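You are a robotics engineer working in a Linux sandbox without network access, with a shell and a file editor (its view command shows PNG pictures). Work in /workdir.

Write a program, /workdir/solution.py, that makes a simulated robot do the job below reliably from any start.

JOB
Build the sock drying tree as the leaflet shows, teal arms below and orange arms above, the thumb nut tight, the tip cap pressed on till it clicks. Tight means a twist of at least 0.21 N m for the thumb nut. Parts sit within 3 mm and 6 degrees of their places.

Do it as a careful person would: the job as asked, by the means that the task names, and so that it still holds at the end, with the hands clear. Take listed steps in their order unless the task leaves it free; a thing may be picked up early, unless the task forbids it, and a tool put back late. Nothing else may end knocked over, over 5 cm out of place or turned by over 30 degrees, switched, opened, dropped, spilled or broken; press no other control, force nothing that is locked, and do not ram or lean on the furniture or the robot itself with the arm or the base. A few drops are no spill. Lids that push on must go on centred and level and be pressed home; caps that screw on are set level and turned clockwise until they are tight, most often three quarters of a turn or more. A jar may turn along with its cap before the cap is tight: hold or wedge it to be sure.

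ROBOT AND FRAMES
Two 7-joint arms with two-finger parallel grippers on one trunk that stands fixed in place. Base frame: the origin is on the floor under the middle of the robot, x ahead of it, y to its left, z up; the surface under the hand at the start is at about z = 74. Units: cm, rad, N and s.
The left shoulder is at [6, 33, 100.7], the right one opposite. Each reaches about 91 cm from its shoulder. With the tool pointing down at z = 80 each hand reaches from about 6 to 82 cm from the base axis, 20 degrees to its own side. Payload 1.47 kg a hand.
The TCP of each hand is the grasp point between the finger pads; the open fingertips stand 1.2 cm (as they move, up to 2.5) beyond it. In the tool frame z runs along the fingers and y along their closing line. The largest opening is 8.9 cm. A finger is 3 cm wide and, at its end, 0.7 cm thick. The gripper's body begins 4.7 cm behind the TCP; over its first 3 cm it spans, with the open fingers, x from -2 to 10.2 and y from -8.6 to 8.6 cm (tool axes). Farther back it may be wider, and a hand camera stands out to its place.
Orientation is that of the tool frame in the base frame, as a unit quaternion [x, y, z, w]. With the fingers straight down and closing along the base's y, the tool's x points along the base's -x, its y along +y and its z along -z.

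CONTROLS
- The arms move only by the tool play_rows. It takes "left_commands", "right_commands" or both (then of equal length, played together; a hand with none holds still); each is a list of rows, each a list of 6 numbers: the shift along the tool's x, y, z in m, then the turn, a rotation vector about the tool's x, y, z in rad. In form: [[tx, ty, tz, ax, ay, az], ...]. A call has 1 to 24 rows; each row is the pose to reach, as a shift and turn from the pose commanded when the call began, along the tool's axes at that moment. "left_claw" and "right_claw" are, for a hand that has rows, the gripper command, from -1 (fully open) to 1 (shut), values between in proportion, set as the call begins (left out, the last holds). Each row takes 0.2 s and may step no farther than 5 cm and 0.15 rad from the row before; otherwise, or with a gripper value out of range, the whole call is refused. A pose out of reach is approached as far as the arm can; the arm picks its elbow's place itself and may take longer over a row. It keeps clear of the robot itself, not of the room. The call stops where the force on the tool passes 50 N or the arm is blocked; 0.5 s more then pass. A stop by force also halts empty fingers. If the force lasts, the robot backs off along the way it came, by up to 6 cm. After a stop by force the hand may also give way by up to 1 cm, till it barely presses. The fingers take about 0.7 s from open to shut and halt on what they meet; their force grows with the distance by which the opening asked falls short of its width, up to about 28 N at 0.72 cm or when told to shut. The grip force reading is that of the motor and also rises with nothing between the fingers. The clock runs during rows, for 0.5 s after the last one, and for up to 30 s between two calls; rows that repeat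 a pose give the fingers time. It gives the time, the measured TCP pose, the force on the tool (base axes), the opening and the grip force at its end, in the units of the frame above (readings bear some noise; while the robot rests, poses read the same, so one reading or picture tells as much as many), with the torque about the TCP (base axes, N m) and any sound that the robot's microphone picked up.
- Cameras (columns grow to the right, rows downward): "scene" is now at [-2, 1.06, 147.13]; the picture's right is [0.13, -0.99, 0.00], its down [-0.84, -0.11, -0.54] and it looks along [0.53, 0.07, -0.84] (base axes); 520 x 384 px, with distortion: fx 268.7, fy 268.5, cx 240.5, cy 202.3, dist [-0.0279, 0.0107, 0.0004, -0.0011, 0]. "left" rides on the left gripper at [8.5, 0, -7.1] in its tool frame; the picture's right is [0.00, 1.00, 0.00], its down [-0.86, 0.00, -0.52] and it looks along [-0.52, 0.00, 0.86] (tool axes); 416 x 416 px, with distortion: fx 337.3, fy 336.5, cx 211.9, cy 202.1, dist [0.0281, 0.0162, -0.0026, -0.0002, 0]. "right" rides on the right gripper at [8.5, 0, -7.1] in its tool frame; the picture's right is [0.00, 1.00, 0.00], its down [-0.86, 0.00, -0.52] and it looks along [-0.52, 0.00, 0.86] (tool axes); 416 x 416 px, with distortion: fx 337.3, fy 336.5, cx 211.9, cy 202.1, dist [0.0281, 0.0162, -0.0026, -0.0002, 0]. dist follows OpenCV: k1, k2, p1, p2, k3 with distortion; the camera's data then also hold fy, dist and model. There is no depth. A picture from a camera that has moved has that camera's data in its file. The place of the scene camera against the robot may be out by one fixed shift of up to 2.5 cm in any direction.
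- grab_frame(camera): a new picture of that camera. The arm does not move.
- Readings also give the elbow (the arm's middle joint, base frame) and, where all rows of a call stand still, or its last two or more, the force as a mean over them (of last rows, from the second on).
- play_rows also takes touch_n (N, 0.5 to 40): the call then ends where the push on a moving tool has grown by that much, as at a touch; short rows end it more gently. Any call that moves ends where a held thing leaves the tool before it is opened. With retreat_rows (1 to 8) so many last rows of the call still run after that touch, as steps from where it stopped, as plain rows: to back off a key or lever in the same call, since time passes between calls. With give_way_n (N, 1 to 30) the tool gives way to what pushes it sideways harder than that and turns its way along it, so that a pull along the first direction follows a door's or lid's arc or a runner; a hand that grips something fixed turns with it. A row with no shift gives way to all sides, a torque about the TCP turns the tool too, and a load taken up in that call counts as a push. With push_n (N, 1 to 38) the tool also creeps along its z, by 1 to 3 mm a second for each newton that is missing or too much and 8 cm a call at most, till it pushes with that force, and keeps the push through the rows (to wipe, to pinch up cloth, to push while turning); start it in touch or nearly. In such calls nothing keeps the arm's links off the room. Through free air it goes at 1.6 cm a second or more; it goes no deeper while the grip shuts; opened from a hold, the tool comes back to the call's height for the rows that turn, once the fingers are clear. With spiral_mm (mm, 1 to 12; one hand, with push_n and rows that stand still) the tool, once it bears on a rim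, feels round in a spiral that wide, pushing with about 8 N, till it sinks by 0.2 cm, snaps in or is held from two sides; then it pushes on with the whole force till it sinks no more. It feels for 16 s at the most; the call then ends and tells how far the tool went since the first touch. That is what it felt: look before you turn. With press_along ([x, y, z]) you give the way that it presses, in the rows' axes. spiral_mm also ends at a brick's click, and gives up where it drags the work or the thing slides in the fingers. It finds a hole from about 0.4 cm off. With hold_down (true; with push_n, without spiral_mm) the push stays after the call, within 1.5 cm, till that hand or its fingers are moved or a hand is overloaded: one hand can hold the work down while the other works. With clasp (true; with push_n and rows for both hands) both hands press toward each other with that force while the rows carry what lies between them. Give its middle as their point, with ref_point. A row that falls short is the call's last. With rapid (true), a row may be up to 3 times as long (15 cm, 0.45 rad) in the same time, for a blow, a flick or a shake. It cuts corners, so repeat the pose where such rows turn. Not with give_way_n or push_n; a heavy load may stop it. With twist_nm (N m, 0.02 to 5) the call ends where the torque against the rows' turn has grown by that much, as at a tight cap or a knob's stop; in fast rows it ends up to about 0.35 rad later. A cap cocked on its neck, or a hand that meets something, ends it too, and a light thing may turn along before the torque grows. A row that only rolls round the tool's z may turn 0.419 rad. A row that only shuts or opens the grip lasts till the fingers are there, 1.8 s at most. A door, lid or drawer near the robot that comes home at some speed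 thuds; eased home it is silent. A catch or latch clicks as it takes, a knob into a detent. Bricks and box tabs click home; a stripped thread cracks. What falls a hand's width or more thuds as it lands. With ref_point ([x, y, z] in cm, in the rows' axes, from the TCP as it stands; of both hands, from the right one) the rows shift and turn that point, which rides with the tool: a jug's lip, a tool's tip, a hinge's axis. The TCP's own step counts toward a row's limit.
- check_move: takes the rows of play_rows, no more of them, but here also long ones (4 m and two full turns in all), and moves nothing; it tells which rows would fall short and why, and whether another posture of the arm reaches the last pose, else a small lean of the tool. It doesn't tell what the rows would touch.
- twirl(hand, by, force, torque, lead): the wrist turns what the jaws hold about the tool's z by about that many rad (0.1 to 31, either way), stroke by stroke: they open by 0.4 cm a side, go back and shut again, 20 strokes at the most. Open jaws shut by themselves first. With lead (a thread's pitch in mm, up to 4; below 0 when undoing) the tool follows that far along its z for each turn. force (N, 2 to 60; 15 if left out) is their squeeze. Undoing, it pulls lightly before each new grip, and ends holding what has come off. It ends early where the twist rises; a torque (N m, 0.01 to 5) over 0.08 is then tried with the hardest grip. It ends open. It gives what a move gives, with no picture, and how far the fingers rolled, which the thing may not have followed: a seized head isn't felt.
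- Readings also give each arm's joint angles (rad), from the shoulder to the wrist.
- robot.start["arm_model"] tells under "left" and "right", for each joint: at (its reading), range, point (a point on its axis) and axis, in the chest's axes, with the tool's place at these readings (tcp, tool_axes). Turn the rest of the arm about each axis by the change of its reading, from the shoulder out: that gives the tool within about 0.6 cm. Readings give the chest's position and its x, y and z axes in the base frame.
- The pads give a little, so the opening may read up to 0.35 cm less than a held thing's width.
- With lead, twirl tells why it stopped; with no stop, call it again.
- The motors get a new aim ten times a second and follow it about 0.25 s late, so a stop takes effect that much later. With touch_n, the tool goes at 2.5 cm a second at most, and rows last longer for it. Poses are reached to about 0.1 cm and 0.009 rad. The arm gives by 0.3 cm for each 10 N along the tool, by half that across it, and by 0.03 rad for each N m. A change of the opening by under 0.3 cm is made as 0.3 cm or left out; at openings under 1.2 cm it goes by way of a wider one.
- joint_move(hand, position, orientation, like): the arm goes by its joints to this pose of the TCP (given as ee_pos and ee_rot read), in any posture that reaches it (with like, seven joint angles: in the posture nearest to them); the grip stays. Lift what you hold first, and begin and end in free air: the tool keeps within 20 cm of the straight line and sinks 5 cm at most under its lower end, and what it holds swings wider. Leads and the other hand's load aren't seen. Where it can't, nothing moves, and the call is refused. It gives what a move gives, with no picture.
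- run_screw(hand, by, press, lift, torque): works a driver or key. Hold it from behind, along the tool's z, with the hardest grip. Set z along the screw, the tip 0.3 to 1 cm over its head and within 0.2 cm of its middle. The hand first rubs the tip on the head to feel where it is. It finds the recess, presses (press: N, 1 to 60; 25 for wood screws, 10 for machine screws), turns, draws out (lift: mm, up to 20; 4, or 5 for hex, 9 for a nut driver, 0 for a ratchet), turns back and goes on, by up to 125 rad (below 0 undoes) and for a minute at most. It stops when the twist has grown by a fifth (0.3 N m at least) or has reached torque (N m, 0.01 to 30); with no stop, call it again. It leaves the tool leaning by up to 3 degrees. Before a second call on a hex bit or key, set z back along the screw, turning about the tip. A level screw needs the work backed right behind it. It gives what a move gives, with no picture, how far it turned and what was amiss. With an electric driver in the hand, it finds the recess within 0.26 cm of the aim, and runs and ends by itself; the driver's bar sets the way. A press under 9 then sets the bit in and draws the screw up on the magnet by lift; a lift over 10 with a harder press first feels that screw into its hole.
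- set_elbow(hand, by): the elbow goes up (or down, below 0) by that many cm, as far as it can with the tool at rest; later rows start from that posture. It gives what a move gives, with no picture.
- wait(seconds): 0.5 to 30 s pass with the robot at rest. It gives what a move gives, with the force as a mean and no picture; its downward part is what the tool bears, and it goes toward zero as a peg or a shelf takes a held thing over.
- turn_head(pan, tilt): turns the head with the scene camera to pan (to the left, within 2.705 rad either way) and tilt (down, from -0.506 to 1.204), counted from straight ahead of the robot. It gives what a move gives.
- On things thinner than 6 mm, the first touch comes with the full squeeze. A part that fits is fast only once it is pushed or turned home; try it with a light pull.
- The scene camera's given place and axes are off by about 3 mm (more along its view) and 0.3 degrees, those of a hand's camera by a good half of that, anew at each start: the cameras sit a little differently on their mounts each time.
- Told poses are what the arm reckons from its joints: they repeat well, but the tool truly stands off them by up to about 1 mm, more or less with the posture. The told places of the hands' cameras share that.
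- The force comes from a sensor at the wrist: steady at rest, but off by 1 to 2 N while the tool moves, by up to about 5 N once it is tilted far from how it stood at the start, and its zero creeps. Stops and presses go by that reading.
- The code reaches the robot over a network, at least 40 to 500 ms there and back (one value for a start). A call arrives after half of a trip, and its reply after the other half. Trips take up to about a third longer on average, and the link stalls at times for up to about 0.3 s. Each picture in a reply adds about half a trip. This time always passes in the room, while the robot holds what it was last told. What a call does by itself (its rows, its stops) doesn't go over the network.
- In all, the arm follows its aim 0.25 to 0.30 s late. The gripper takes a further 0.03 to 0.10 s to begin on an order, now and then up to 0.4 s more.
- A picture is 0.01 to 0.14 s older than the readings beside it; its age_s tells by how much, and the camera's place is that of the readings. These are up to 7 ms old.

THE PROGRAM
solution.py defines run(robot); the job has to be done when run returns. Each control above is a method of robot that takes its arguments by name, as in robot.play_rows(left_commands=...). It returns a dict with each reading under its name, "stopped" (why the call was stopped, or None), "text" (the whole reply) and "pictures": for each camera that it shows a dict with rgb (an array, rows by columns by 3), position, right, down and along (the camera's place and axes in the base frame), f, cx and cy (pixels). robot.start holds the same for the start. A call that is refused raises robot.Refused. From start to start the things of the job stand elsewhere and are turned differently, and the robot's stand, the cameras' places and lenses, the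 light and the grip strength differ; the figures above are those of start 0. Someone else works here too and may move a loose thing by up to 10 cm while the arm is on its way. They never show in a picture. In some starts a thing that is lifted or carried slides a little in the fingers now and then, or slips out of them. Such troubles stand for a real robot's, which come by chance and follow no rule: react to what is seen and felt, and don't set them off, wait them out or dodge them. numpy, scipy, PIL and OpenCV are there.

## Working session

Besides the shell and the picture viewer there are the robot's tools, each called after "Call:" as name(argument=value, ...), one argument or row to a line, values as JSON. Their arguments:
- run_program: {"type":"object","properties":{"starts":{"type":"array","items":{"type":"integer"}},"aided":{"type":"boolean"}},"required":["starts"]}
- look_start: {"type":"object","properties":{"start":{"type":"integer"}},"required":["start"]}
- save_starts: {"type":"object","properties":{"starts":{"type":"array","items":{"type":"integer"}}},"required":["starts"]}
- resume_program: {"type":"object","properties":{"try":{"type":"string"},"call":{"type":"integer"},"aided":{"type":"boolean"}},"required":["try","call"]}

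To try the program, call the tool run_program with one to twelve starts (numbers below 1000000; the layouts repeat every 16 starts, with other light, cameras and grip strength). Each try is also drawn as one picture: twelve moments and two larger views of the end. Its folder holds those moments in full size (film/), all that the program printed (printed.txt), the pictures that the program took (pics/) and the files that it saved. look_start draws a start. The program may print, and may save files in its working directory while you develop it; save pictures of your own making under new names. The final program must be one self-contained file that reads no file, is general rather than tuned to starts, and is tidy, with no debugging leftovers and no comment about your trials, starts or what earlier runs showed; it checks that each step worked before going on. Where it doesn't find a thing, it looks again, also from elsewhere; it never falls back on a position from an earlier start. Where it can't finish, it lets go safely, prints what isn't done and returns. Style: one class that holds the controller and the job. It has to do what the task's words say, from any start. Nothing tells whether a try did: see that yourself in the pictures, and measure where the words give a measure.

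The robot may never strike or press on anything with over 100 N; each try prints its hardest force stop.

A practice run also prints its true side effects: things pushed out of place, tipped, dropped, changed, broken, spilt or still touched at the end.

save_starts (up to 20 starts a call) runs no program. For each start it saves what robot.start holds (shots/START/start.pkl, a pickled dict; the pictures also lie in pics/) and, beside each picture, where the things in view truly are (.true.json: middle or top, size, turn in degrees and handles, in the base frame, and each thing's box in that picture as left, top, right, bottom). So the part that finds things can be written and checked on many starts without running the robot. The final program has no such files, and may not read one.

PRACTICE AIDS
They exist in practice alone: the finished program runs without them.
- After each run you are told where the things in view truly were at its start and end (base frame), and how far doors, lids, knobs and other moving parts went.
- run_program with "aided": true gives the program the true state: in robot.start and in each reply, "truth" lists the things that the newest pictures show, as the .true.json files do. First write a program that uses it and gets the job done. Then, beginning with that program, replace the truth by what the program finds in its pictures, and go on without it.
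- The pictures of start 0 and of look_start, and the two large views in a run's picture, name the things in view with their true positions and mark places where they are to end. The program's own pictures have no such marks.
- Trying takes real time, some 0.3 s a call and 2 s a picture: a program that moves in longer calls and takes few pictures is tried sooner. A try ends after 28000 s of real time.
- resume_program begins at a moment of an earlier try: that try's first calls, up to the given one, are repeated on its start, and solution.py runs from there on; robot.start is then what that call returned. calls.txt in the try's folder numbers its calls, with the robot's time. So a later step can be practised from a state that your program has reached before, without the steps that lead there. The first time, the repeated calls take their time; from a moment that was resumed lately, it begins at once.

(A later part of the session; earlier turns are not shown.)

```bash
cd /workdir && cat src/e_job.py
```

```text
    # ---------------------------------------------------------------- grasping

    def fitted(self):
        return [part for part in self.parts if part.fitted]

    def middle(self, part):
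        return apply(part.pose, part.shape.solids[0].frame[:3, 3])

    def seats(self, part):
        """The poses in which the part may end in the tree."""
        level = self.stand @ pose(Z * LEVELS[len(self.fitted())])
        if part.shape.kind == "arm":
            sockets = [level @ socket @ pose(-Z * 0.8) for socket in SHAPES[part.shape.colour + " hub"].sockets]
            return [t for t in sockets if all(np.linalg.norm(t[:3, 3] - other.pose[:3, 3]) > 1 for other in self.fitted())]
        step = 90 if part.shape.kind == "hub" else 15
        return [level @ pose(Z * part.shape.height / 2, turn(Z, a)) for a in range(0, 360, step)]

    def rests(self, part, near):
        """Poses in which the part can stand or lie free on the board, away from the tree; they hover a little."""
        obstacles, found = stack(self.ground[2:] + self.things(part)), []
        for roll in {"arm": (0, 90, -90, 180), "spacer": (0, 90), "cap": (0, 90)}.get(part.shape.kind, (0,)):
            lay, options = spin(X, roll) @ inverse(part.shape.solids[0].frame), []
            balls = moved(part.shape.balls, lay)
            lay = pose(Z * (0.25 - (balls[:, 2] - balls[:, 3]).min())) @ lay
            for x, y, a in itertools.product(range(-12, 11, 2), range(-35, 36, 2), range(0, 360, 45)):
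                t = self.board @ pose([x, y, 0], turn(Z, a)) @ lay
                balls = moved(part.shape.balls, t)
                on_board = (np.abs(balls[:, :2] - self.ground[1].frame[:2, 3]) < self.ground[1].half[:2] - 1).all()
                if on_board and np.linalg.norm(balls[:, :2] - self.stand[:2, 3], axis=1).min() > 16:
                    options.append((0.03 * np.linalg.norm(t[:3, 3] - near) - min(3.5, clearance(balls, obstacles)), t))
            found += [t for _, t in sorted(options, key=lambda option: option[0])[:20]]
        return found

    def on_pole(self, seat):
        return np.linalg.norm(seat[:2, 3] - self.stand[:2, 3]) < 1

    def entry(self, part, seat):
        """The part's pose just over its way in."""
        if self.on_pole(seat):
            return pose([*seat[:2, 3], self.stand[2, 3] + POLE_TOP + part.shape.height / 2 + 0.8], seat[:3, :3])
        return pose(Z * 2.0) @ seat

    def lowest(self, tool, balls, world, travel):
        """How far the tool can go straight down, up to travel, before the hand comes too close to something."""
        for depth in np.arange(0.3, travel + 0.3, 0.3):
            if clearance(moved(balls, pose(-Z * min(depth, travel)) @ tool), world) < 0.3:
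                return depth - 0.3
        return travel

    def way_in(self, hand, part, grasp, seats, world):
        """The cost of the seat that is easiest to fill with this grasp and that seat, or None."""
        balls, options = hand_balls(grasp.width + 1.0), []
        for seat in seats:
            entry = self.entry(part, seat)
            tool, needed = entry @ grasp.tool, min(entry[2, 3] - seat[2, 3], POLE_TOP - SHOULDER + 1.8)
            room = clearance(moved(balls, tool), world)
            if room > 0.6:
                room = min(clearance(moved(balls, pose(-Z * depth) @ tool), world) for depth in np.linspace(0, needed, 8))
            if room < 0.3 or self.lowest(tool, balls, world, needed) < needed:
                continue
            posture = self.easy_posture(hand, tool)
            if posture is not None and self.solve(hand, pose(Z * 2) @ tool, posture) is not None:
                if clearance(self.arm_balls(hand, posture), world) > 1:
                    options.append((strain(posture) + 2 * max(0, 1.1 - room), seat))
        return min(options, key=lambda option: option[0], default=None)

    def plan(self, part, seats, rough=False):
        """The best hand, grasp and seat for the part as it lies, or None. Rough grasps only serve to move it aside."""
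        hands = sorted(SIDE, key=lambda hand: -SIDE[hand] * part.pose[1, 3])
        flips = [np.eye(4)] if part.shape.kind in ("arm", "cap") else [np.eye(4), spin(X, 180)]
        world, obstacles = stack(self.ground + self.room + self.things(part)), stack(self.ground[2:] + self.things(part))
        body = stack(placed(part.shape.solids[:1], part.pose))
        options = []
        for flip, grasp in itertools.product(flips, grasps(part.shape)):
            tool = part.pose @ flip @ grasp.tool
            if tool[2, 2] < -0.2 and (rough or not grasp.rough):
                cost = grasp.cost + 3 * (1 + tool[2, 2])
                options += [(cost + 1.5 * k + staleness(part, hand, tool), hand, flip, grasp, tool) for k, hand in enumerate(hands)]
        best = None
        for cost, hand, flip, grasp, tool in sorted(options, key=lambda option: option[0]):
            if best is not None and cost > best.cost:
                break
            if clearance(moved(hand_balls(grasp.width), tool), world) < 0.1 or clearance(moved(hand_balls(grasp.width + 0.6), tool), body) < 0.1:
                continue
            for spare in (1.8, 1.0):
                balls = hand_balls(grasp.width + spare)
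                if min(clearance(moved(balls, tool @ pose(-Z * back)), world) for back in (0, 1, 2, 3.5, 5)) > 0.1:
                    break
            else:
                continue
            room = min(clearance(moved(balls, tool @ pose(-Z * back)), obstacles) for back in (0, 1, 2))
            cost += 2 * max(0, 1 - room) + 8 * max(0, 0.35 - room) + 1.8 - spare
            posture = self.easy_posture(hand, tool)
            if best is not None and cost > best.cost or posture is None or self.easy_posture(hand, tool @ pose(-Z * 5)) is None:
                continue
            if clearance(self.arm_balls(hand, posture), world) < 1:
                continue
            way = self.way_in(hand, part, grasp, seats, world)
            if way is not None and (best is None or cost + way[0] + strain(posture) < best.cost + 0.3):
                best = Record(cost=cost + way[0] + strain(posture) - 0.3, hand=hand, flip=flip, grasp=grasp,
                              gap=grasp.width + spare, seat=way[1])
        return best

    def close_views(self, middle, across, swing):
        """Two pictures of a place from close by, by the nearer hand if it can; the first looks along the heading across, if given."""
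        views = []
        for angle, slant in ((0, 35), (110, 22)):
            for hand in sorted(SIDE, key=lambda hand: -SIDE[hand] * middle[1]):
                heading = SIDE[hand] * 110 if across is None else handy(hand, across)
                self.park(OTHER[hand])
                self.set_gap(hand, WIDEST)
                view = self.view_of(hand, middle, 22, heading + swing + SIDE[hand] * angle, slant, across is not None and not angle)
                if view is not None:
                    views.append(view)
                    break
        return views

    def inspect(self, part, again=True):
        """Looks at the part from close by and from several sides; gives the views if it is still about there."""
        middle, views = self.middle(part), []
        across = heading_of(part.pose) + 90 if part.shape.kind == "arm" else None
        for swing in (self.random.uniform(-30, 30) if part.misses else 0, self.random.uniform(-80, -40)):
            views += self.close_views(middle, across, swing)
            if views and self.locate(part, views, middle[:2], 12, max(TABLE_TOP, middle[2] - 5.5)):
                break
            self.note("missed", name=part.name, views=len(views))
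        else:
            part.pose = None
            return None
        if again and np.linalg.norm(self.middle(part) - middle) > 3:
            self.note("moved", name=part.name, by=self.middle(part) - middle)
            return self.inspect(part, False)
        self.review(views)
        if any(other.pose is None and other.seen for other in self.loose()):
            self.look_again()
        return views if part.pose is not None else None

    def back_off(self, hand):
        """Draws the open hand straight back until it is well clear."""
        world, balls = self.world(hand), self.load_balls(hand)
        ways = [self.aim[hand] @ pose(-Z * back) for back in range(4, 16, 2)]
        self.line(hand, next((t for t in ways if clearance(moved(balls, t), world) > 1.5), ways[0]), 2.0)

    def close_on(self, hand, tool, plan):
        """Goes in to the tool pose and shuts the fingers; tells whether they hold something of the right width."""
        if self.line(hand, tool, 0.5, touch_n=5):
            self.set_gap(hand, 0)
            if abs(self.gap(hand) - plan.grasp.width) < 0.3:
                return True
            self.note("wrong width", gap=self.gap(hand))
            self.set_gap(hand, plan.gap)
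        self.note("close failed", error=step_between(tool, self.tool(hand)))
        self.line(hand, tool @ pose(-Z * 5))
        return False

    def grab(self, part, plan, views):
        """Takes a last look at the part and shuts the hand on it; tells whether it is in the fingers."""
        hand, grasp, other = plan.hand, plan.grasp, OTHER[plan.hand]
        self.set_gap(hand, plan.gap)
        if not self.travel(hand, part.pose @ grasp.tool @ pose(-Z * 5)):
            return False
        screens, view = self.screens(part) + placed(hand_solids(self.gap(other)), self.aim[other]), self.look(hand)
        check = fit([view], part.shape, part.pose, [0.15, 0.15, 0.15, 2, 2, 2], (10, 7, 5, 3, 2), screens)
        filled, seen, _ = coverage([view], [evidence(view, part.shape.colour, screens)], part.shape, check.pose)
        if check.count > 20 and check.match < 0.4 or seen > 1 and filled < 0.5:
            self.note("not there", match=check.match, count=check.count, filled=filled, seen=seen)
            return False
        part.pose = settled(part.shape, fit([view, *views], part.shape, check.pose, [0.2, 0.2, 0.2, 2, 2, 2], (4, 3, 2, 1.5), screens).pose)
        tool = part.pose @ grasp.tool
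        if grasp.rough and (hover := clearance(moved(hand_balls(grasp.width), tool), stack(self.ground[:2]))) < 0.5:
            tool = pose(-Z * hover) @ tool
        return self.close_on(hand, tool, plan)

    def take(self, part, plan):
        self.held[plan.hand], part.grip, part.grasp, part.pose = part, inverse(plan.grasp.tool), plan.grasp, None

    def headroom(self, hand, part):
        """How far to lift the part that the hand has shut on: off the pole, or as long as nothing is in the way."""
        if self.on_pole(part.pose):
            return self.entry(part, part.pose)[2, 3] - part.pose[2, 3]
        world, fingers, body = self.world(hand, part), moved(hand_balls(self.gap(hand)), self.aim[hand]), moved(part.shape.balls, part.pose)
        lift, room = 0.5, -math.inf
        while lift < 4.5:
            higher = pose(Z * (lift + 0.5))
            before, room = room, clearance(moved(body, higher), world)
            if clearance(moved(fingers, higher), world) < 0.3 or room < min(1.0, before - 0.1):
                break
            lift += 0.5
        return lift

    def pick(self, part, plan, views):
        """Takes the part and lifts it; tells whether the hand now holds it."""
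        hand = plan.hand
        part.pose = part.pose @ plan.flip
        part.misses.append((hand, part.pose @ plan.grasp.tool))
        self.note("pick", name=part.name, hand=hand, at=self.middle(part), grasp=plan.grasp.tool[:3, 3], tilt=round(math.degrees(math.acos(-plan.grasp.tool[2, 2]))), cost=plan.cost)
        self.park(OTHER[hand])
        if not self.grab(part, plan, [view for view in views if view.hand == hand]):
            return False
        lift = self.headroom(hand, part)
        self.take(part, plan)
        self.shift(hand, Z * lift, 1.0)
        return self.holds(hand)

    def holds(self, hand):
        """Tells whether the hand still holds its part; one that has slipped out is expected below the hand."""
        part = self.held[hand]
        if part is not None and self.gap(hand) < 0.4:
            self.note("dropped", name=part.name, at=self.tool(hand)[:3, 3])
            self.held[hand], part.pose = None, self.tool(hand) @ part.grip
            part.pose[2, 3] = BOARD_TOP + 2
            self.back_off(hand)
        return self.held[hand] is not None

    def let_go(self, hand, seat):
        part = self.held[hand]
        self.set_gap(hand, self.gap(hand) + 1.2)
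        self.held[hand], part.pose = None, seat
        self.back_off(hand)

    def check_grip(self, hand, from_side=False):
        """Measures how the part sits in the fingers, between which it may have slid or turned; gives the hand's own view."""
        part, view = self.held[hand], self.look(hand)
        view.load, pinch, guess = [], inverse(part.grasp.tool) @ part.grasp.pinch, view.tool @ part.grip
        views, spread, about = [view], [0.1, 0.05, 0.15, 0.3, 2, 2 if part.shape.kind == "hub" else 0.2], view.tool @ pinch
        if part.grasp.rough:
            spread = [0.04, 0.04, 0.04, 3, 3, 3]
        if from_side:
            other = OTHER[hand]
            self.set_gap(other, WIDEST)
            side = self.view_of(other, about[:3, 3], 28, handy(other, heading_of(guess) + 90), 50, strict=True)
            self.park(other)
            if side is not None:
                side.load = placed(hand_solids(self.gap(hand)), view.tool)
                views.append(side)
        result = fit(views, part.shape, guess, spread, (8, 6, 4, 3, 2, 1.5), about=about)
        if result.match < 0.65:
            slides = itertools.product((0, -0.35, 0.35, -0.7, 0.7), (0, -0.3, 0.3, 0.6, 0.9, 1.2), (0, -4, 4, -9, 9, -15, 15))
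            guesses = [view.tool @ pose([x, 0, z]) @ pinch @ spin(Y, a) @ inverse(pinch) @ part.grip for x, z, a in slides]
            slid = best_fit(views, part.shape, guesses, spread, about=about)
            result = slid if slid.match > result.match + 0.15 else result
        part.grip, view.load = inverse(view.tool) @ result.pose, placed(part.shape.solids, result.pose)
        self.note("grip", views=len(views), match=result.match, count=result.count, change=step_between(inverse(part.grasp.tool), part.grip))
        return view

    def held_way(self, hand, seats):
        """The one of these seats that is easiest to fill with the part as it is held, or None."""
        part = self.held[hand]
        way = self.way_in(hand, part, Record(tool=inverse(part.grip), width=self.gap(hand)), seats, self.world(hand))
        return None if way is None else way[1]

    def put_down(self, hand):
        """Sets the held part down gently on a free spot or, failing that, on whatever is below it."""
        part = self.held[hand]
        rest = self.held_way(hand, self.rests(part, self.aim[hand][:3, 3]))
        if rest is not None and self.travel(hand, pose(Z * 4) @ rest @ inverse(part.grip)) and self.holds(hand):
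            self.check_grip(hand)
            self.line(hand, pose(Z * 4) @ rest @ inverse(part.grip))
        if self.holds(hand):
            depth = self.lowest(self.aim[hand], self.load_balls(hand), self.world(hand), 45)
            if self.shift(hand, -Z * (depth - 0.3), 1.0, touch_n=5):
                self.shift(hand, -Z * 1.1, 0.15, touch_n=3)
        if self.holds(hand):
            self.let_go(hand, self.tool(hand) @ part.grip)
            self.note("put down", name=part.name, at=self.middle(part))

    def effort(self, hand, tool, world):
        """The cost of holding the tool at this pose in free air, pointing away from the hand's own side."""
        if SIDE[hand] * tool[1, 2] > -0.25 or tool[2, 2] > 0.1 or clearance(moved(hand_balls(5), tool), world) < 3:
            return math.inf
        posture = self.easy_posture(hand, tool)
        if posture is None or self.solve(hand, tool @ pose(-Z * 6), posture) is None or clearance(self.arm_balls(hand, posture), world) < 3:
            return math.inf
        return strain(posture) + tool[2, 2]

    def meeting(self, giver, part):
        """The plan by which the other hand takes over the held arm and fits it, with the arm's pose for that; or None."""
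        taker, world = OTHER[giver], stack(self.ground + self.room + self.things())
        holder = stack(placed(hand_solids(self.gap(giver) + 1.2), inverse(part.grip)))
        clear = (grasp for grasp in sorted(grasps(part.shape), key=lambda grasp: grasp.cost) if not grasp.rough and
                 min(clearance(moved(hand_balls(2.8), grasp.tool @ pose(-Z * back)), holder) for back in (0, 2.5, 5)) > 0.6)
        ways = ((grasp, self.way_in(taker, part, grasp, self.seats(part), world)) for grasp in clear)
        for grasp, (_, seat) in itertools.islice((pair for pair in ways if pair[1] is not None), 4):
            options = []
            for x, y, z, heading, roll in itertools.product((-4, 4), (-24, -17, 0, 17, 24), (14, 22, 31), range(0, 360, 30), range(0, 360, 45)):
                t = self.board @ pose([x, y, z], turn(Z, heading) @ turn(X, roll)) @ inverse(part.shape.solids[0].frame)
                cost = 0.06 * z + self.effort(giver, t @ inverse(part.grip), world)
                if cost < math.inf and clearance(moved(part.shape.balls, t), world) > 3:
                    options.append((cost + self.effort(taker, t @ grasp.tool, world), t))
            cost, t = min(options, key=lambda option: option[0], default=(math.inf, None))
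            if cost < math.inf:
                return Record(hand=taker, grasp=grasp, gap=2.8, seat=seat, place=t)
        return None

    def hand_over(self, giver):
        """Passes the held arm to the other hand, which takes it by its bar; gives that hand's plan, or None."""
        part = self.held[giver]
        plan = self.meeting(giver, part)
        self.note("meeting", at=plan and plan.place[:3, 3], grasp=plan and plan.grasp.tool[:3, 3])
        if plan is None or not self.travel(giver, plan.place @ inverse(part.grip)) or not self.holds(giver):
            return None
        view = self.check_grip(giver)
        part.pose, view.load = view.tool @ part.grip, []
        if not self.grab(part, plan, [view]):
            part.pose = None
            self.park(plan.hand)
            return None
        self.take(part, plan)
        self.set_gap(giver, self.gap(giver) + 1.2)
        self.held[giver] = None
        self.back_off(giver)
        self.park(giver)
        return plan if self.holds(plan.hand) else None

    def set_aside(self, part, views):
        """Moves the part to a free spot on the board; tells whether there was a way to take it."""
        plan = self.plan(part, self.rests(part, self.middle(part)), rough=True)
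        if plan is not None and self.pick(part, plan, views):
            self.put_down(plan.hand)
        return plan is not None

    def fetch(self, part, views):
        """Gets the part into a hand in a way that lets it be fitted, and gives the plan for that.

        If there is no such way yet, it moves the part or its neighbour to where there may be one, and gives None.
        """
        plan = self.plan(part, self.seats(part))
        if plan is not None:
            return plan if self.pick(part, plan, views) else None
        self.note("no plan", name=part.name, at=self.middle(part), axis=part.pose[:3, 2])
        first = self.plan(part, self.rests(part, self.middle(part)), rough=True)
        if first is None:
            part.misses += [(None, None)] * 2
            self.make_room(part)
        elif self.pick(part, first, views):
            plan = self.hand_over(first.hand) if part.shape.kind == "arm" else None
            if self.holds(first.hand):
                self.put_down(first.hand)
        return plan
```

```bash
cd /workdir && cat src/f_build.py src/z_run.py; cat ed.py lg.sh t29.py t30.py
```

```text
    # ----------------------------------------------------------------- fitting

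    def line_up(self, hand, part, doubtful):
        """Holds the part over its way in, by what the cameras show; tells whether it does."""
        for measured in (False, True):
            over = pose(Z * 2) @ self.entry(part, self.stand @ part.seat)
            if not self.travel(hand, over @ inverse(part.grip)) or not self.holds(hand):
                return False
            if self.track_stand([self.check_grip(hand)]) or measured:
                break
            self.follow_stand(hand)
        slid, tipped = apart(inverse(part.grasp.tool) @ part.grasp.pinch, part.grip @ part.grasp.pinch)
        if part.shape.kind == "arm" and (doubtful or slid > 0.5 or tipped > 4):
            self.check_grip(hand, from_side=True)
        seat = self.stand @ part.seat
        return self.holds(hand) and self.held_way(hand, [seat]) is not None and self.trim(hand, self.entry(part, seat) @ inverse(part.grip))

    def sink(self, hand, caught, depth, pace):
        """Lowers the hand by depth, feeling for the hole if it stops about where the part should catch; tells whether it got down."""
        start, level, enough = self.aim[hand], self.tool(hand)[2, 3], max(caught, depth - 0.5)

        def sunk():
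            return level - self.tool(hand)[2, 3]

        self.line(hand, pose(-Z * min(depth, caught + 0.2)) @ start, pace, touch_n=3)
        self.note("touch", caught=caught, depth=depth, first=sunk())
        for attempt in range(3):
            if attempt:
                self.play(hand, [self.aim[hand]] * 2, push_n=2.5, spiral_mm=4, press_along=(-self.aim[hand][2, :3]).tolist())
                self.note("spiral", got=self.tool(hand)[:3, 3] - start[:3, 3], why=self.reply["stopped"])
            if self.holds(hand) and sunk() > caught:
                self.shift(hand, -Z * (depth - sunk()), 0.25, touch_n=6)
                self.note("sink", got=self.tool(hand)[:3, 3] - start[:3, 3], force=self.force(hand))
            if not self.holds(hand) or sunk() > min(enough, caught + 0.6):
                break
        return self.holds(hand) and sunk() > enough

    def slide_in(self, hand, part, seat):
        """Lowers a part over the pole, or an arm's peg into its socket, as far as the hand can go."""
        travel = self.entry(part, seat)[2, 3] - seat[2, 3]
        if part.shape.kind == "arm":
            return self.sink(hand, 1.0, travel, 0.15)
        if part.shape.kind == "nut":
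            return self.sink(hand, 1.6, travel - THREAD_LENGTH, 0.15)
        if part.shape.kind == "cap":
            return self.sink(hand, 1.2, travel - 0.15, 0.15)
        depth = self.lowest(self.aim[hand], hand_balls(self.gap(hand) + 0.5), self.world(hand), travel)
        return self.sink(hand, min(depth - 0.25, POLE_TOP - SHOULDER + 1.3), depth, 0.25)

    def confirm(self, hand, part, place):
        """Looks for the part at its place in the stand's frame, or higher up on the pole; tells whether it sits where it should."""
        self.set_gap(hand, WIDEST)
        views = [self.look(hand)]
        for heading in (90, 20, None):
            views[-1].load = placed(part.shape.solids, part.pose)
            self.track_stand(views[-1:])
            views[-1].load, seat = [], self.stand @ place
            if part.shape.kind == "arm":
                guesses = [seat @ spin(Z, a) @ spin(Y, b) for a in (0, -3, 3, -6, 6) for b in (3, 0, 7)]
                spread = [0.08, 0.08, 0.1, 1, 3, 3]
            else:
                guesses = [pose(Z * up) @ seat for up in np.arange(0, self.entry(part, seat)[2, 3] - seat[2, 3], 0.3)]
                spread = [0.06, 0.06, 0.3, 2, 2, 3]
            result = best_fit(views, part.shape, guesses, spread, self.screens(part))
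            filled, _, _ = coverage(views, [evidence(view, part.shape.colour, []) for view in views], part.shape, result.pose)
            distance, angle = apart(seat, result.pose)
            seen = result.match > 0.6 and result.count > 20 and filled > (0.5 if len(views) > 1 else 0.7)
            self.note("confirm", step=step_between(seat, result.pose), match=result.match, count=result.count, filled=filled)
            if seen and distance < 0.45 and angle < 12:
                part.pose = result.pose
                return True
            view = heading and self.view_of(hand, self.middle(part), 22, SIDE[hand] * heading, 45)
            views += [view] if view else []
        part.pose = result.pose if seen else None
        return False

    def install(self, hand, part, seat):
        """Brings the held part to its seat and lets go; tells whether it sits there."""
        part.seat = inverse(self.stand) @ seat
        for attempt in range(4):
            ready, seat = self.line_up(hand, part, attempt > 0), self.stand @ part.seat
            if ready and self.slide_in(hand, part, seat):
                self.let_go(hand, seat)
                if part.shape.kind == "nut":
                    self.screw_down(hand, seat)
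                if part.shape.kind == "cap":
                    self.press_home(hand, seat)
                return self.confirm(hand, part, part.seat)
            if not self.holds(hand):
                return False
            if ready:
                self.shift(hand, Z * (self.entry(part, seat)[2, 3] - (self.aim[hand] @ part.grip)[2, 3]), 0.5)
            elif (other := self.held_way(hand, self.seats(part))) is not None:
                part.seat = inverse(self.stand) @ other
        if self.holds(hand):
            self.put_down(hand)
        return False

    def measure_arms(self, arms):
        """Measures these fitted arms from above. One that isn't there any more counts as lost."""
        hand = min(SIDE, key=lambda hand: np.linalg.norm(self.aim[hand][:3, 3] - self.stand[:3, 3]))
        self.set_gap(hand, WIDEST)
        views = [self.view_of(hand, arms[0].pose[:3, 3], 34, SIDE[hand] * heading, 18) for heading in (20, 110)]
        views = [view for view in views if view is not None]
        if not views or not self.track_stand(views):
            self.follow_stand(hand)
        for arm in arms if views else []:
            guesses = [arm.pose @ spin(Z, a) for a in (0, -3, 3, -6, 6, -9, 9)]
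            result = best_fit(views, arm.shape, guesses, [0.1, 0.1, 0.1, 1, 3, 3], self.screens(arm))
            filled, seen, _ = coverage(views, [evidence(view, arm.shape.colour, []) for view in views], arm.shape, result.pose)
            self.note("arm", match=result.match, filled=filled, step=step_between(self.stand @ arm.seat, result.pose))
            if result.match > 0.5:
                arm.pose = result.pose
            elif seen > 2 and filled < 0.5:
                arm.fitted, arm.pose = False, None

    def straighten(self, arms, lead):
        """Nips these arms until they point straight out, or lead degrees anticlockwise of that; tells whether all are still there."""
        for tries_left in range(5, -1, -1):
            self.measure_arms(arms)
            if not all(arm.fitted for arm in arms):
                return False
            seats = [self.stand @ spin(Z, lead) @ arm.seat for arm in arms]
            errors = [apply(inverse(seat), self.middle(arm))[1] for arm, seat in zip(arms, seats)]
            self.note("sides", errors=errors)
            if not tries_left or abs(np.mean(errors)) < 0.09 and np.abs(errors).max() < 0.18:
                return True
            worst = np.abs(errors).argmax()
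            self.nip(arms[worst], seats[worst])

    def nip(self, arm, seat):
        """Turns a fitted arm into line with its seat by shutting the fingers on it."""
        arm.pose = seat @ spin(Y, step_between(seat, arm.pose)[4] * 180 / math.pi)
        plan = self.plan(arm, [seat])
        if plan is not None:
            self.park(OTHER[plan.hand])
            self.set_gap(plan.hand, plan.gap)
            tool = arm.pose @ plan.grasp.tool
            if self.travel(plan.hand, tool @ pose(-Z * 5)) and self.close_on(plan.hand, tool, plan):
                self.set_gap(plan.hand, plan.gap)
                self.back_off(plan.hand)
            self.set_gap(plan.hand, WIDEST)

    def hover(self, hand, point):
        """Takes the hand, pointing straight down, to 3 cm over the point; gives its pose at the point."""
        options = [pose(point, turn(Z, heading) @ DOWN) for heading in range(0, 360, 30)]
        postures = [self.easy_posture(hand, pose(Z * 3) @ t) for t in options]
        for _, k in sorted((strain(q), k) for k, q in enumerate(postures) if q is not None):
            if self.travel(hand, pose(Z * 3) @ options[k]):
                return options[k]
        raise RuntimeError("the top of the pole is out of reach")

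    def wrist_room(self, hand):
        """How far the wrist may roll anticlockwise and clockwise."""
        joints = self.joints(hand)
        tool, _, axes = self.forward(hand, joints)
        angle = joints[6] * np.sign(axes[6] @ tool[:3, 2])
        return -2.6 - angle, 2.6 - angle

    def twist(self, hand):
        return self.reply[hand + "_wrist_torque"][2]

    def screw_down(self, hand, seat):
        """Runs the nut, which sits on the start of its thread, down and tightens it."""
        width = SHAPES["thumb nut"].width
        self.set_gap(hand, width + 1.2)
        self.trim(hand, self.hover(hand, seat[:3, 3] + Z * (THREAD_LENGTH + fingertip(width) - 0.35)))
        for _ in range(14):
            self.roll(hand, self.wrist_room(hand)[0])
            self.set_gap(hand, 0)
            left = max(0, self.aim[hand][2, 3] - (seat[2, 3] + fingertip(width) - 0.35))
            self.roll(hand, self.wrist_room(hand)[1], min(THREAD_PITCH, left), twist_nm=0.1)
            snug = self.reply["stopped"] and left < 0.3
            self.note("stroke", left=left, twist=self.twist(hand), force=self.force(hand), why=self.reply["stopped"])
            self.set_gap(hand, width + 1.2)
            if snug:
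                break
        for attempt in range(5):
            self.roll(hand, self.wrist_room(hand)[0] + 1.5 + 0.3 * attempt)
            self.reply = self.robot.twirl(hand=hand, by=0.9, force=20, torque=0.3, lead=THREAD_PITCH * 10)
            self.note("twirl", why=self.reply["stopped"])
            self.aim[hand] = self.tool(hand)
            self.twist_borne = max(self.twist_borne, self.try_twist(hand))
            self.set_gap(hand, width + 1.2)
            if self.twist_borne > TIGHT + 0.035:
                break
        self.back_off(hand)

    def try_twist(self, hand):
        """Grips and turns little by little; gives the most twist that the nut bore."""
        zero, twists = self.twist(hand), [0.0]
        self.set_gap(hand, 0)
        while len(twists) < 10 and max(twists) < TIGHT + 0.06:
            self.roll(hand, 0.06)
            twists.append(self.twist(hand) - zero)
        self.note("twists", twists=twists, zero=zero)
        return max(twists)

    def press_home(self, hand, seat):
        """Presses the cap, which sits on the stud, with the shut fingertips until it clicks."""
        self.set_gap(hand, 0)
        self.trim(hand, self.hover(hand, seat[:3, 3] + Z * (SHAPES["tip cap"].height / 2 + fingertip(0) + 0.9)))
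        self.shift(hand, -Z * 1.5, 0.15, touch_n=3)
        for force in (12, 20, 28, 38, 38):
            if self.clicks == 0:
                self.play(hand, [self.aim[hand]] * 8, push_n=force, give_way_n=2)
                self.note("push", force=self.force(hand), at=self.tool(hand)[:3, 3], clicks=self.clicks)
        self.play(hand, [self.aim[hand]] * 8, push_n=1, give_way_n=2)
        self.shift(hand, Z * 4, 1.0)

    # --------------------------------------------------------------------- job

    def choose(self, name):
        """The loose part of this name to take next: one that lies on its side first, as it needs the most room in the tree."""
        def known():
            return [part for part in self.loose() if part.name == name and part.pose is not None]

        if not known():
            self.look_again()
        return min(known(), default=None, key=lambda part: (len(part.misses) // 2, abs(part.pose[2, 2]) > 0.7,
                                                           np.linalg.norm(self.middle(part) - self.stand[:3, 3])))

    def make_room(self, part):
        """Moves aside a loose part that lies next to this one."""
        middle = self.middle(part)
        others = [other for other in self.loose() if other is not part and other.pose is not None]
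        for other in sorted(others, key=lambda other: np.linalg.norm(self.middle(other) - middle))[:2]:
            views = other.pose is not None and np.linalg.norm(self.middle(other) - middle) < 12 and self.inspect(other)
            if views and self.set_aside(other, views):
                return

    def clear_shadow(self):
        """Moves the parts that would lie under the lower arms out to where a hand can get at them."""
        arms = stack([solid for a in (0, 90) for solid in placed([block([-14.5, -0.5, -5], [14.5, 0.5, 10])], self.stand @ spin(Z, a))])
        for part in self.loose():
            if part.name != "teal arm" and part.pose is not None and clearance(np.array([[*self.middle(part), 2.0]]), arms) < 4:
                views = self.inspect(part)
                if views:
                    self.set_aside(part, views)

    def add(self, name):
        """Puts a part of this name in its place in the tree."""
        for _ in range(12):
            part = self.choose(name)
            views = part and self.inspect(part)
            plan = views and self.fetch(part, views)
            if plan and self.install(plan.hand, part, plan.seat):
                part.fitted = True
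                return part
        raise RuntimeError(f"the {name} could not be fitted")

    def add_arms(self, name, lead):
        """Fills the four sockets of a hub with arms of this name."""
        arms = [part for part in self.parts if part.name == name]
        for _ in range(4):
            while not all(arm.fitted for arm in arms):
                self.add(name)
            if self.straighten(arms, lead):
                return
        raise RuntimeError(f"the {name}s do not stay in their hub")

    def build(self):
        self.survey()
        self.add("long spacer")
        self.add("teal hub")
        self.clear_shadow()
        self.add_arms("teal arm", 0)
        self.add("lock disc")
        self.add("short spacer")
        self.add("orange hub")
        self.add_arms("orange arm", NUT_DRAG)
        self.add("lock disc")
        self.add("thumb nut")
        self.clicks = 0
        self.add("tip cap")

    def finish(self):
        """Lets go of anything still held, takes the hands away and tells what isn't done."""
        for hand in SIDE:
            if self.holds(hand):
                self.put_down(hand)
        for hand in SIDE:
            self.park(hand)
        undone = STEPS[len(self.fitted()):]
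        if self.twist_borne < TIGHT:
            undone.append("tightening the thumb nut")
        if "tip cap" not in undone and not self.clicks:
            undone.append("clicking the tip cap home")
        print("Not done: " + ", ".join(undone) if undone else "The tree is built.")

    def note(self, tag, **values):
        pass


def run(robot):
    tree = SockTree(robot)
    try:
        tree.build()
    except Exception as trouble:
        print(f"Stopped: {trouble}")
    tree.finish()
def sub(f,pairs):
    s=open(f).read()
    for a,b in pairs:
        assert s.count(a)==1,(f,a,s.count(a))
        s=s.replace(a,b)
    open(f,'w').write(s)
def method(f,name,new):
    """replace a whole method (or append after another with name '+after')"""
    import re
    s=open(f).read(); add=name.startswith('+'); name=name.lstrip('+')
    m=re.search(r'^    def '+name+r'\(.*?(?=^    def |^    # ---|\Z)',s,re.S|re.M); assert m,name
    new=new.strip('\n')+'\n'; last=m.end()==len(s)
    body=(m.group(0).rstrip('\n')+'\n\n' if add else '')+(new if new.strip() else '')
    if body and not last: body+='\n'
    open(f,'w').write(s[:m.start()]+body+s[m.end():])
#!/bin/bash
# unusual lines of a run's log
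grep -v "^ST\|stand match=0.[6-9]\|stand match=1\|confirm step\|^    \|grip views=1 match=0.[6-9]\|grip views=1 match=1\| sink got\| touch caught\|stroke left\| arm match=0.[5-9]\| arm match=1\|heard: thud\|twirl why=st rose\|^   [a-z]* [a-z]* .*\] .* [0-9]*$\| push force\|heard: snap\|follow match=0.[6-9]" runs/$1/log.txt | sed 's/why=.*//' | cut -c1-${2:-140}
from data import *
import sys
ims=[]
for f in sys.argv[1:]:
    f=glob.glob('runs/'+f+'_*.pkl')[0]; v=loadview(f); p=v.saved
    items=[]
    if p['held']: items.append((SHAPES[p['held'][0]],p['tool']@p['held'][1]))
    ims.append(overlay(v,items,sc=1.25,crop=False))
sheet(ims,W=2100)
from data import *
import sys,time
def state(run,k):
    _,d=pickle.load(open(f'runs/{run}/state_{k}.pk','rb')); s=SockTree.__new__(SockTree); s.__dict__.update(d)
    for p in s.parts: p.shape=SHAPES[p.name]
    return s
def put(s,h,t,gap=None,q=None):
    q=s.easy_posture(h,t) if q is None else q
    s.aim[h]=t; s.reply[h+'_joint angles']=q; s.reply[h+'_ee_pos']=t[:3,3]; s.reply[h+'_ee_rot']=Rotation.from_matrix(t[:3,:3]).as_quat()
    if gap is not None: s.reply[h+'_finger_gap']=gap
def home(h): return pose([40, SIDE[h] * 42, 112], turn(Z, SIDE[h] * 60) @ DOWN)
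if __name__=='__main__':
    s=state('029_start45',5)
    p=pickle.load(open(sorted(glob.glob('runs/029_start45/*.pkl'))[85],'rb'))
    T=[t for t in p['truth'] if 'teal clip' in t['name'] and t['centre'][2]<82][0]; print(T)
    part=[p for p in s.loose() if p.name=='teal arm'][0]; sh=part.shape
    part.pose=pose(T['centre'],turn(Z,T['yaw']))@pose([-(sh.length/2-.31),0,.94]); part.misses=[]
    print(s.middle(part),s.stand[:3,3])
    for h in SIDE: put(s,h,home(h),WIDEST)
    pl=s.plan(part,s.rests(part,s.middle(part)),rough=True); h=pl.hand
    tool=part.pose@pl.grasp.tool; print(h,tool)
    s.reply[h+'_finger_gap']=pl.gap
    W=s.world(h)
    print([round(clearance(moved(s.load_balls(h),tool@pose(-Z*b)),W),2) for b in range(0,24,2)])
    print('route in',next(s.routes(h,s.aim[h],s.joints(h),tool@pose(-Z*5)),None) is not None)
    goal=tool@pose(-Z*5); print('easy',s.easy_posture(h,goal),'from home',s.solve(h,goal,s.joints(h)),'home',s.joints(h))
    print(np.array(s.model[h]['range']))
    for z in (100,110): print(s.solve(h,pose(Z*(z-86))@goal,s.joints(h)),s.easy_posture(h,pose(Z*(z-86))@goal))
    for roll in (50,-50):
        stage=pose(Z*max(0,112-goal[2,3]))@goal@spin(Z,roll); q=s.easy_posture(h,stage); t=time.time()
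        print(roll,q,q is not None and any(s.routes(h,stage,q,goal)),any(s.routes(h,s.aim[h],s.joints(h),stage)),time.time()-t)
    put(s,h,tool,1.0); L=s.headroom(h,part); print("lift",L); put(s,h,pose(Z*L)@tool,1.0); s.take(part,pl)
    print('held clearance',[round(clearance(moved(s.load_balls(h),pose(Z*b)@tool),s.world(h)),2) for b in range(0,24,2)])
    rest=s.held_way(h,s.rests(part,s.aim[h][:3,3])); print(rest)
    t=time.time(); print('out',any(s.routes(h,s.aim[h],s.joints(h),pose(Z*4)@rest@inverse(part.grip))),time.time()-t)
```

```bash
cd /workdir && cat data.py && ./lg.sh 031_start38 170 | head -120
```

```text
from core import *
import pickle,glob,json
np.set_printoptions(suppress=True,precision=2,linewidth=220)
def loadview(f):
    p=pickle.load(open(f,'rb')); v=make_view(p); v.frame=p['frame']; v.hand=p['hand']; v.fingers=p["fingers"]; v.load=[]; v.tool=p['tool']; v.truth=p['truth']; v.name=f; v.rgb=p['rgb']; v.saved=p
    return v
def survey(n):
    d=sorted(glob.glob(f'runs/*_start{n}'))[0]; cal=pickle.load(open(d+'/cal.pk','rb'))
    vs=[loadview(f) for f in sorted(glob.glob(d+'/*.pkl'))]
    for v in vs:
        if v.hand: v.frame=v.told@cal['err'][v.hand]
    return vs,cal,json.load(open(f'shots/{n%16}/pics/000_scene.true.json'))['things']
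def sheet(ims,f='v/a.png',W=1600):
    rows=[];cur=[];w=0
    for i in ims:
        if w+i.shape[1]>W and cur: rows.append(cur);cur=[];w=0
        cur.append(i);w+=i.shape[1]
    rows.append(cur); out=[]
    for r in rows:
        H=max(i.shape[0] for i in r); out.append(np.hstack([np.pad(i,((0,H-i.shape[0]),(0,0),(0,0))) for i in r]))
    W=max(a.shape[1] for a in out)
    cv2.imwrite(f,np.vstack([np.pad(a,((0,0),(0,W-a.shape[1]),(0,0))) for a in out]))
def overlay(view,items,sc=3,pad=15,crop=True,gamma=.75):
    px=[expected_edges(view,s,t,()).pixels for s,t in items]; allp=np.vstack(px) if px else np.zeros((0,2))
    H,W=view.image.shape[:2]
    if crop and len(allp): lo=np.clip(allp.min(0)-pad,0,[W,H]).astype(int);hi=np.clip(allp.max(0)+pad,0,[W,H]).astype(int)
    else: lo=np.array([0,0]);hi=np.array([W,H])
    im=(255*(view.rgb[lo[1]:hi[1],lo[0]:hi[0],::-1]/255)**gamma).astype(np.uint8)
    im=cv2.resize(im,None,fx=sc,fy=sc,interpolation=cv2.INTER_CUBIC)
    for q in allp:
        c=(q-lo+0.5)*sc-0.5; cv2.circle(im,(int(c[0]*16),int(c[1]*16)),10,(0,0,255),-1,cv2.LINE_AA,4)
    return np.ascontiguousarray(im[::-1,::-1]) if view.hand else im
 131/38 pick name=long spacer hand=left at=[53.33 20.94 78.93] grasp=[0 0 4.03] tilt=0 cost=0.44
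== 1 t=189.0 calls=104
 179/41 pick name=teal hub hand=left at=[49.51 40.08 75.87] grasp=[0 0 1.72] tilt=0 cost=1.29
 217/42 stand match=0.57 count=250 shift=[0.11 -0.04 -0.02]
== 2 t=238.7 calls=131
 230/49 pick name=short spacer hand=right at=[58.2 0.3 75.39] grasp=[-1.81 0 1.99] tilt=75 cost=6.17
   slow travel False 21 [26.38 -8.41 84.07]
 296/72 put down name=short spacer at=[58.26 0.35 75.34]
 324/84 pick name=thumb nut hand=left at=[26.75 8.43 75.85] grasp=[-0.09 0.16 2.42] tilt=15 cost=4.75
 357/85 put down name=thumb nut at=[29.63 18.32 75.63]
 366/87 pick name=teal arm hand=left at=[40.7 28.35 78.85] grasp=[5 0 1.29] tilt=0 cost=1.83
== 3 t=407.7 calls=202
 403/92 pick name=teal arm hand=right at=[36.22 28.33 78.84] grasp=[5 0 1.29] tilt=0 cost=3.22
== 4 t=456.3 calls=230
 463/102 pick name=teal arm hand=right at=[26.58 33.99 78.77] grasp=[10.5 0 1.29] tilt=0 cost=4.47
== 5 t=521.2 calls=261
 504/105 pick name=teal arm hand=left at=[37.58 37.88 78.2] grasp=[4.23 -0 1.26] tilt=15 cost=2.78
 535/106 stand match=0.56 count=192 shift=[-0.15 0.02 -0.05]
 774/145 no plan name=teal arm at=[33.74 3.22 81.08] axis=[-0.3 -0.11 0.95]
 778/148 pick name=teal arm hand=left at=[33.74 3.22 81.08] grasp=[3.23 0 1.26] tilt=15 cost=2.03
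 788/149 not there match=0.21 count=92 filled=0.39 seen=3.67
 798/151 pick name=teal arm hand=left at=[32.93 3.22 80.61] grasp=[5.94 0 1.17] tilt=30 cost=3.81
   PLAY failed left 532 short [31.15  2.6  90.78] gap 1.0
 838/152 stand match=0.12 count=222 shift=[-0.08 0 -0]
   PLAY failed left 537 short [ 29.04   7.32 110.69] gap 1.0
 880/156 put down name=teal arm at=[41.7 -29.65 78.02]
 900/165 pick name=teal arm hand=left at=[41.15 -29.66 78.37] grasp=[4.23 -0 1.26] tilt=15 cost=5.67
== 6 t=1082.9 calls=583
 945/168 sides errors=[0.06 0.06 0.12 -0]
 953/169 pick name=lock disc hand=left at=[49.23 27.75 76.23] grasp=[0 0 1.56] tilt=0 cost=0.93
== 7 t=1138.1 calls=614
 991/172 pick name=short spacer hand=left at=[58.21 0.36 75.4] grasp=[-1.81 0 0.49] tilt=75 cost=3.76
 1046/173 spiral got=[0.11 0.19 -8.46] 
== 8 t=1194.6 calls=639
 1070/174 pick name=orange hub hand=right at=[54.81 -35.55 75.73] grasp=[0 0 1.52] tilt=0 cost=0.90
 1119/175 spiral got=[0.07 -0.13 -6.65] 
== 9 t=1246.2 calls=665
 1137/176 pick name=orange arm hand=right at=[44.54 -18.46 78.38] grasp=[6 0 1.89] tilt=0 cost=2.60
   slow travel False 4 [ 36.44  -3.37 112.88]
   slow travel False 6 [ 38.17  -0.62 112.88]
   slow travel False 19 [ 23.51   9.44 115.58]
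   slow travel False 9 [ 25.79   7.18 112.88]
   slow travel False 11 [ 19.7   13.22 120.08]
 1254/228 grip views=2 match=0.90 count=132 change=[0.05 0.03 -0.68 0.03 -4.5 -0.07]
 1285/228 spiral got=[0 -0.02 -2.09] 
== 10 t=1343.8 calls=700
 1304/231 pick name=orange arm hand=right at=[31.77 -20.3 79.03] grasp=[4.06 0 1.17] tilt=30 cost=2.37
 1391/232 spiral got=[-0.05 -0.23 -1.5] 
 1470/242 pick name=orange arm hand=right at=[27.24 -20.31 78.99] grasp=[4.06 0 1.17] tilt=30 cost=2.36
 1618/243 spiral got=[-0.73 -0.15 -0.41] 
 1726/243 spiral got=[-0.99 0.04 -0.89] 
 1747/243 grip views=2 match=0.66 count=102 change=[0.06 0.02 -0.04 -0.01 0.42 -0.02]
== 11 t=1570.5 calls=820
 1789/249 pick name=orange arm hand=right at=[27.54 -31.02 78.42] grasp=[3.26 0 1.69] tilt=30 cost=2.55
== 12 t=1653.0 calls=860
 1894/256 no plan name=orange arm at=[49.22 14.63 76.87] axis=[-0.17 -0.93 0.33]
 1897/259 pick name=orange arm hand=left at=[49.22 14.63 76.87] grasp=[7.6 2.05 -0.95] tilt=90 cost=2.48
 1906/260 wrong width gap=0.00
 1908/260 close failed error=[-0.02 0.04 -0.03 -0.23 0.04 -0.03]
 1917/260 no plan name=orange arm at=[48.17 14.59 76.42] axis=[-0.18 -0.98 0]
 1921/264 pick name=orange arm hand=left at=[48.17 14.59 76.42] grasp=[6.6 -2.05 -0.95] tilt=90 cost=4.19
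 1937/264 wrong width gap=0.00
 1946/264 close failed error=[0.04 0.08 -0.29 0.05 0.3 0.23]
 1957/265 no plan name=orange arm at=[47.97 16 75.79] axis=[-0.2 -0.98 0.04]
 1959/267 pick name=orange arm hand=left at=[47.97 16 75.79] grasp=[7.68 -2.68 -0.95] tilt=90 cost=4.67
 1980/271 meeting at=[39.42 -18.19 89.05] grasp=[3 0 1.29]
 2073/272 spiral got=[0.17 -0.06 -2.07] 
== 13 t=1880.7 calls=980
 2093/274 sides errors=[-0.25 -0.31 -0.37 -0.31]
 2128/276 sides errors=[-0.06 -0.13 -0.09 -0.04]
 2141/280 pick name=lock disc hand=right at=[49.25 -21.25 76.34] grasp=[0 0 1.56] tilt=0 cost=1.47
== 14 t=1976.1 calls=1030
 2194/288 no plan name=thumb nut at=[29.64 18.16 75.62] axis=[0.02 0 1]
 2256/308 no plan name=thumb nut at=[29.44 17.96 76.08] axis=[-0.12 -0.31 0.94]
 2263/315 pick name=thumb nut hand=right at=[29.44 17.96 76.08] grasp=[0 0.68 2.43] tilt=45 cost=8.22
   slow travel False 5 [28.68 20.09 83.02]
 2296/326 no plan name=thumb nut at=[29.58 18.16 75.4] axis=[0.05 -0 1]
 2349/353 come near at=[20.13 23.23 85.13]
   slow travel True 19 [20.13 23.23 85.13]
   PLAY failed right 1091 short [ 39.99 -41.52 112.05] gap 8.88
 2383/363 come near at=[31.03 19.44 93.77]
   slow travel True 4 [31.03 19.44 93.77]
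 2398/369 pick name=thumb nut hand=right at=[29.74 18.26 75.85] grasp=[0.09 -0.16 2.42] tilt=15 cost=7.46
   PLAY failed right 1111 short [ 34.69   9.6  114.25] gap 4.88
 2512/371 spiral got=[0.15 -0.02 -2.83] 
A slow
B twirl
 2964/373 sides errors=[-0.12 -0.19 -0.25 -0.17]
 2993/375 sides errors=[-0.02 -0.03 -0.09 -0.01]
 -0.712]
right_elbow: [14.4, -28.5, 128.9]
chest position: [-0.01, -0.01, 100.7]
chest axes: [[1.0, 0.0, 0.0], [0.0, 1.0, 0.0], [0.0, 0.0, 1.0]]
head pan, tilt: [0.0, 1.0]
hardest press of base, trunk or arm so far: 51 N
stops so far: 1
fingers rolled: 0.157
strokes: 2
stopped: the twist at the wrist rose to the torque asked for
 3138/375 twists twists=[0 0.31] zero=0.03
C snug nip fast
 3259/377 sides errors=[-0.08 -0.13 -0.2 -0.1]
 3292/379 sides errors=[-0.02 -0.06 -0.09 -0.01]
 3402/381 sides errors=[-0.18 -0.19 -0.28 -0.2]
 3432/383 sides errors=[-0.11 -0.14 -0.05 -0.11]
 3455/385 sides errors=[-0.08 0.02 -0.03 -0.1]
 3523/385 twists twists=[0 0.25 0.26 0.3] zero=0.02
== 15 t=2718.4 calls=1362
   slow travel True 9 [ 40. -42. 112.]
 3570/401 no plan name=tip cap at=[21.45 22.24 75.06] axis=[-0.96 0.28 0.02]
   slow travel True 7 [20.43 23.14 85.33]
 3613/415 no plan name=tip cap at=[21.26 22.36 74.91] axis=[0.96 -0.01 -0.3]
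   PLAY failed right 1402 short [31.06 15.75 99.96] gap 8.84
   slow travel True 4 [20.13 23.11 85.18]
 3649/427 no plan name=tip cap at=[21.77 22.16 75] axis=[0.94 -0.31 0.14]
 3677/437 no plan name=tip cap at=[21.77 22.16 75.01] axis=[0.94 -0.31 0.16]
 3706/445 no plan name=tip cap at=[21.39 22.27 74.94] axis=[-0.96 0.29 0.02]
 3734/457 pick name=tip cap hand=right at=[21.46 22.22 75.18] grasp=[0.52 0.14 1.83] tilt=15 cost=4.10
 3743/457 wrong width gap=2.48
 3745/457 close failed error=[-0.04 -0.02 -0.01 0.29 -0.11 -0.07]
```

```bash
cd /workdir && ls runs/031_start38 | sed -n 50,70p && python3 t29.py 031_start38/055 031_start38/056 031_start38/057 031_start38/058
```

```text
049_right.pkl
050_left.pkl
051_right.pkl
052_right.pkl
053_right.pkl
054_right.pkl
055_left.pkl
056_left.pkl
057_left.pkl
058_left.pkl
059_left.pkl
060_left.pkl
061_left.pkl
062_left.pkl
063_left.pkl
064_left.pkl
065_left.pkl
066_left.pkl
067_left.pkl
068_right.pkl
069_right.pkl
```

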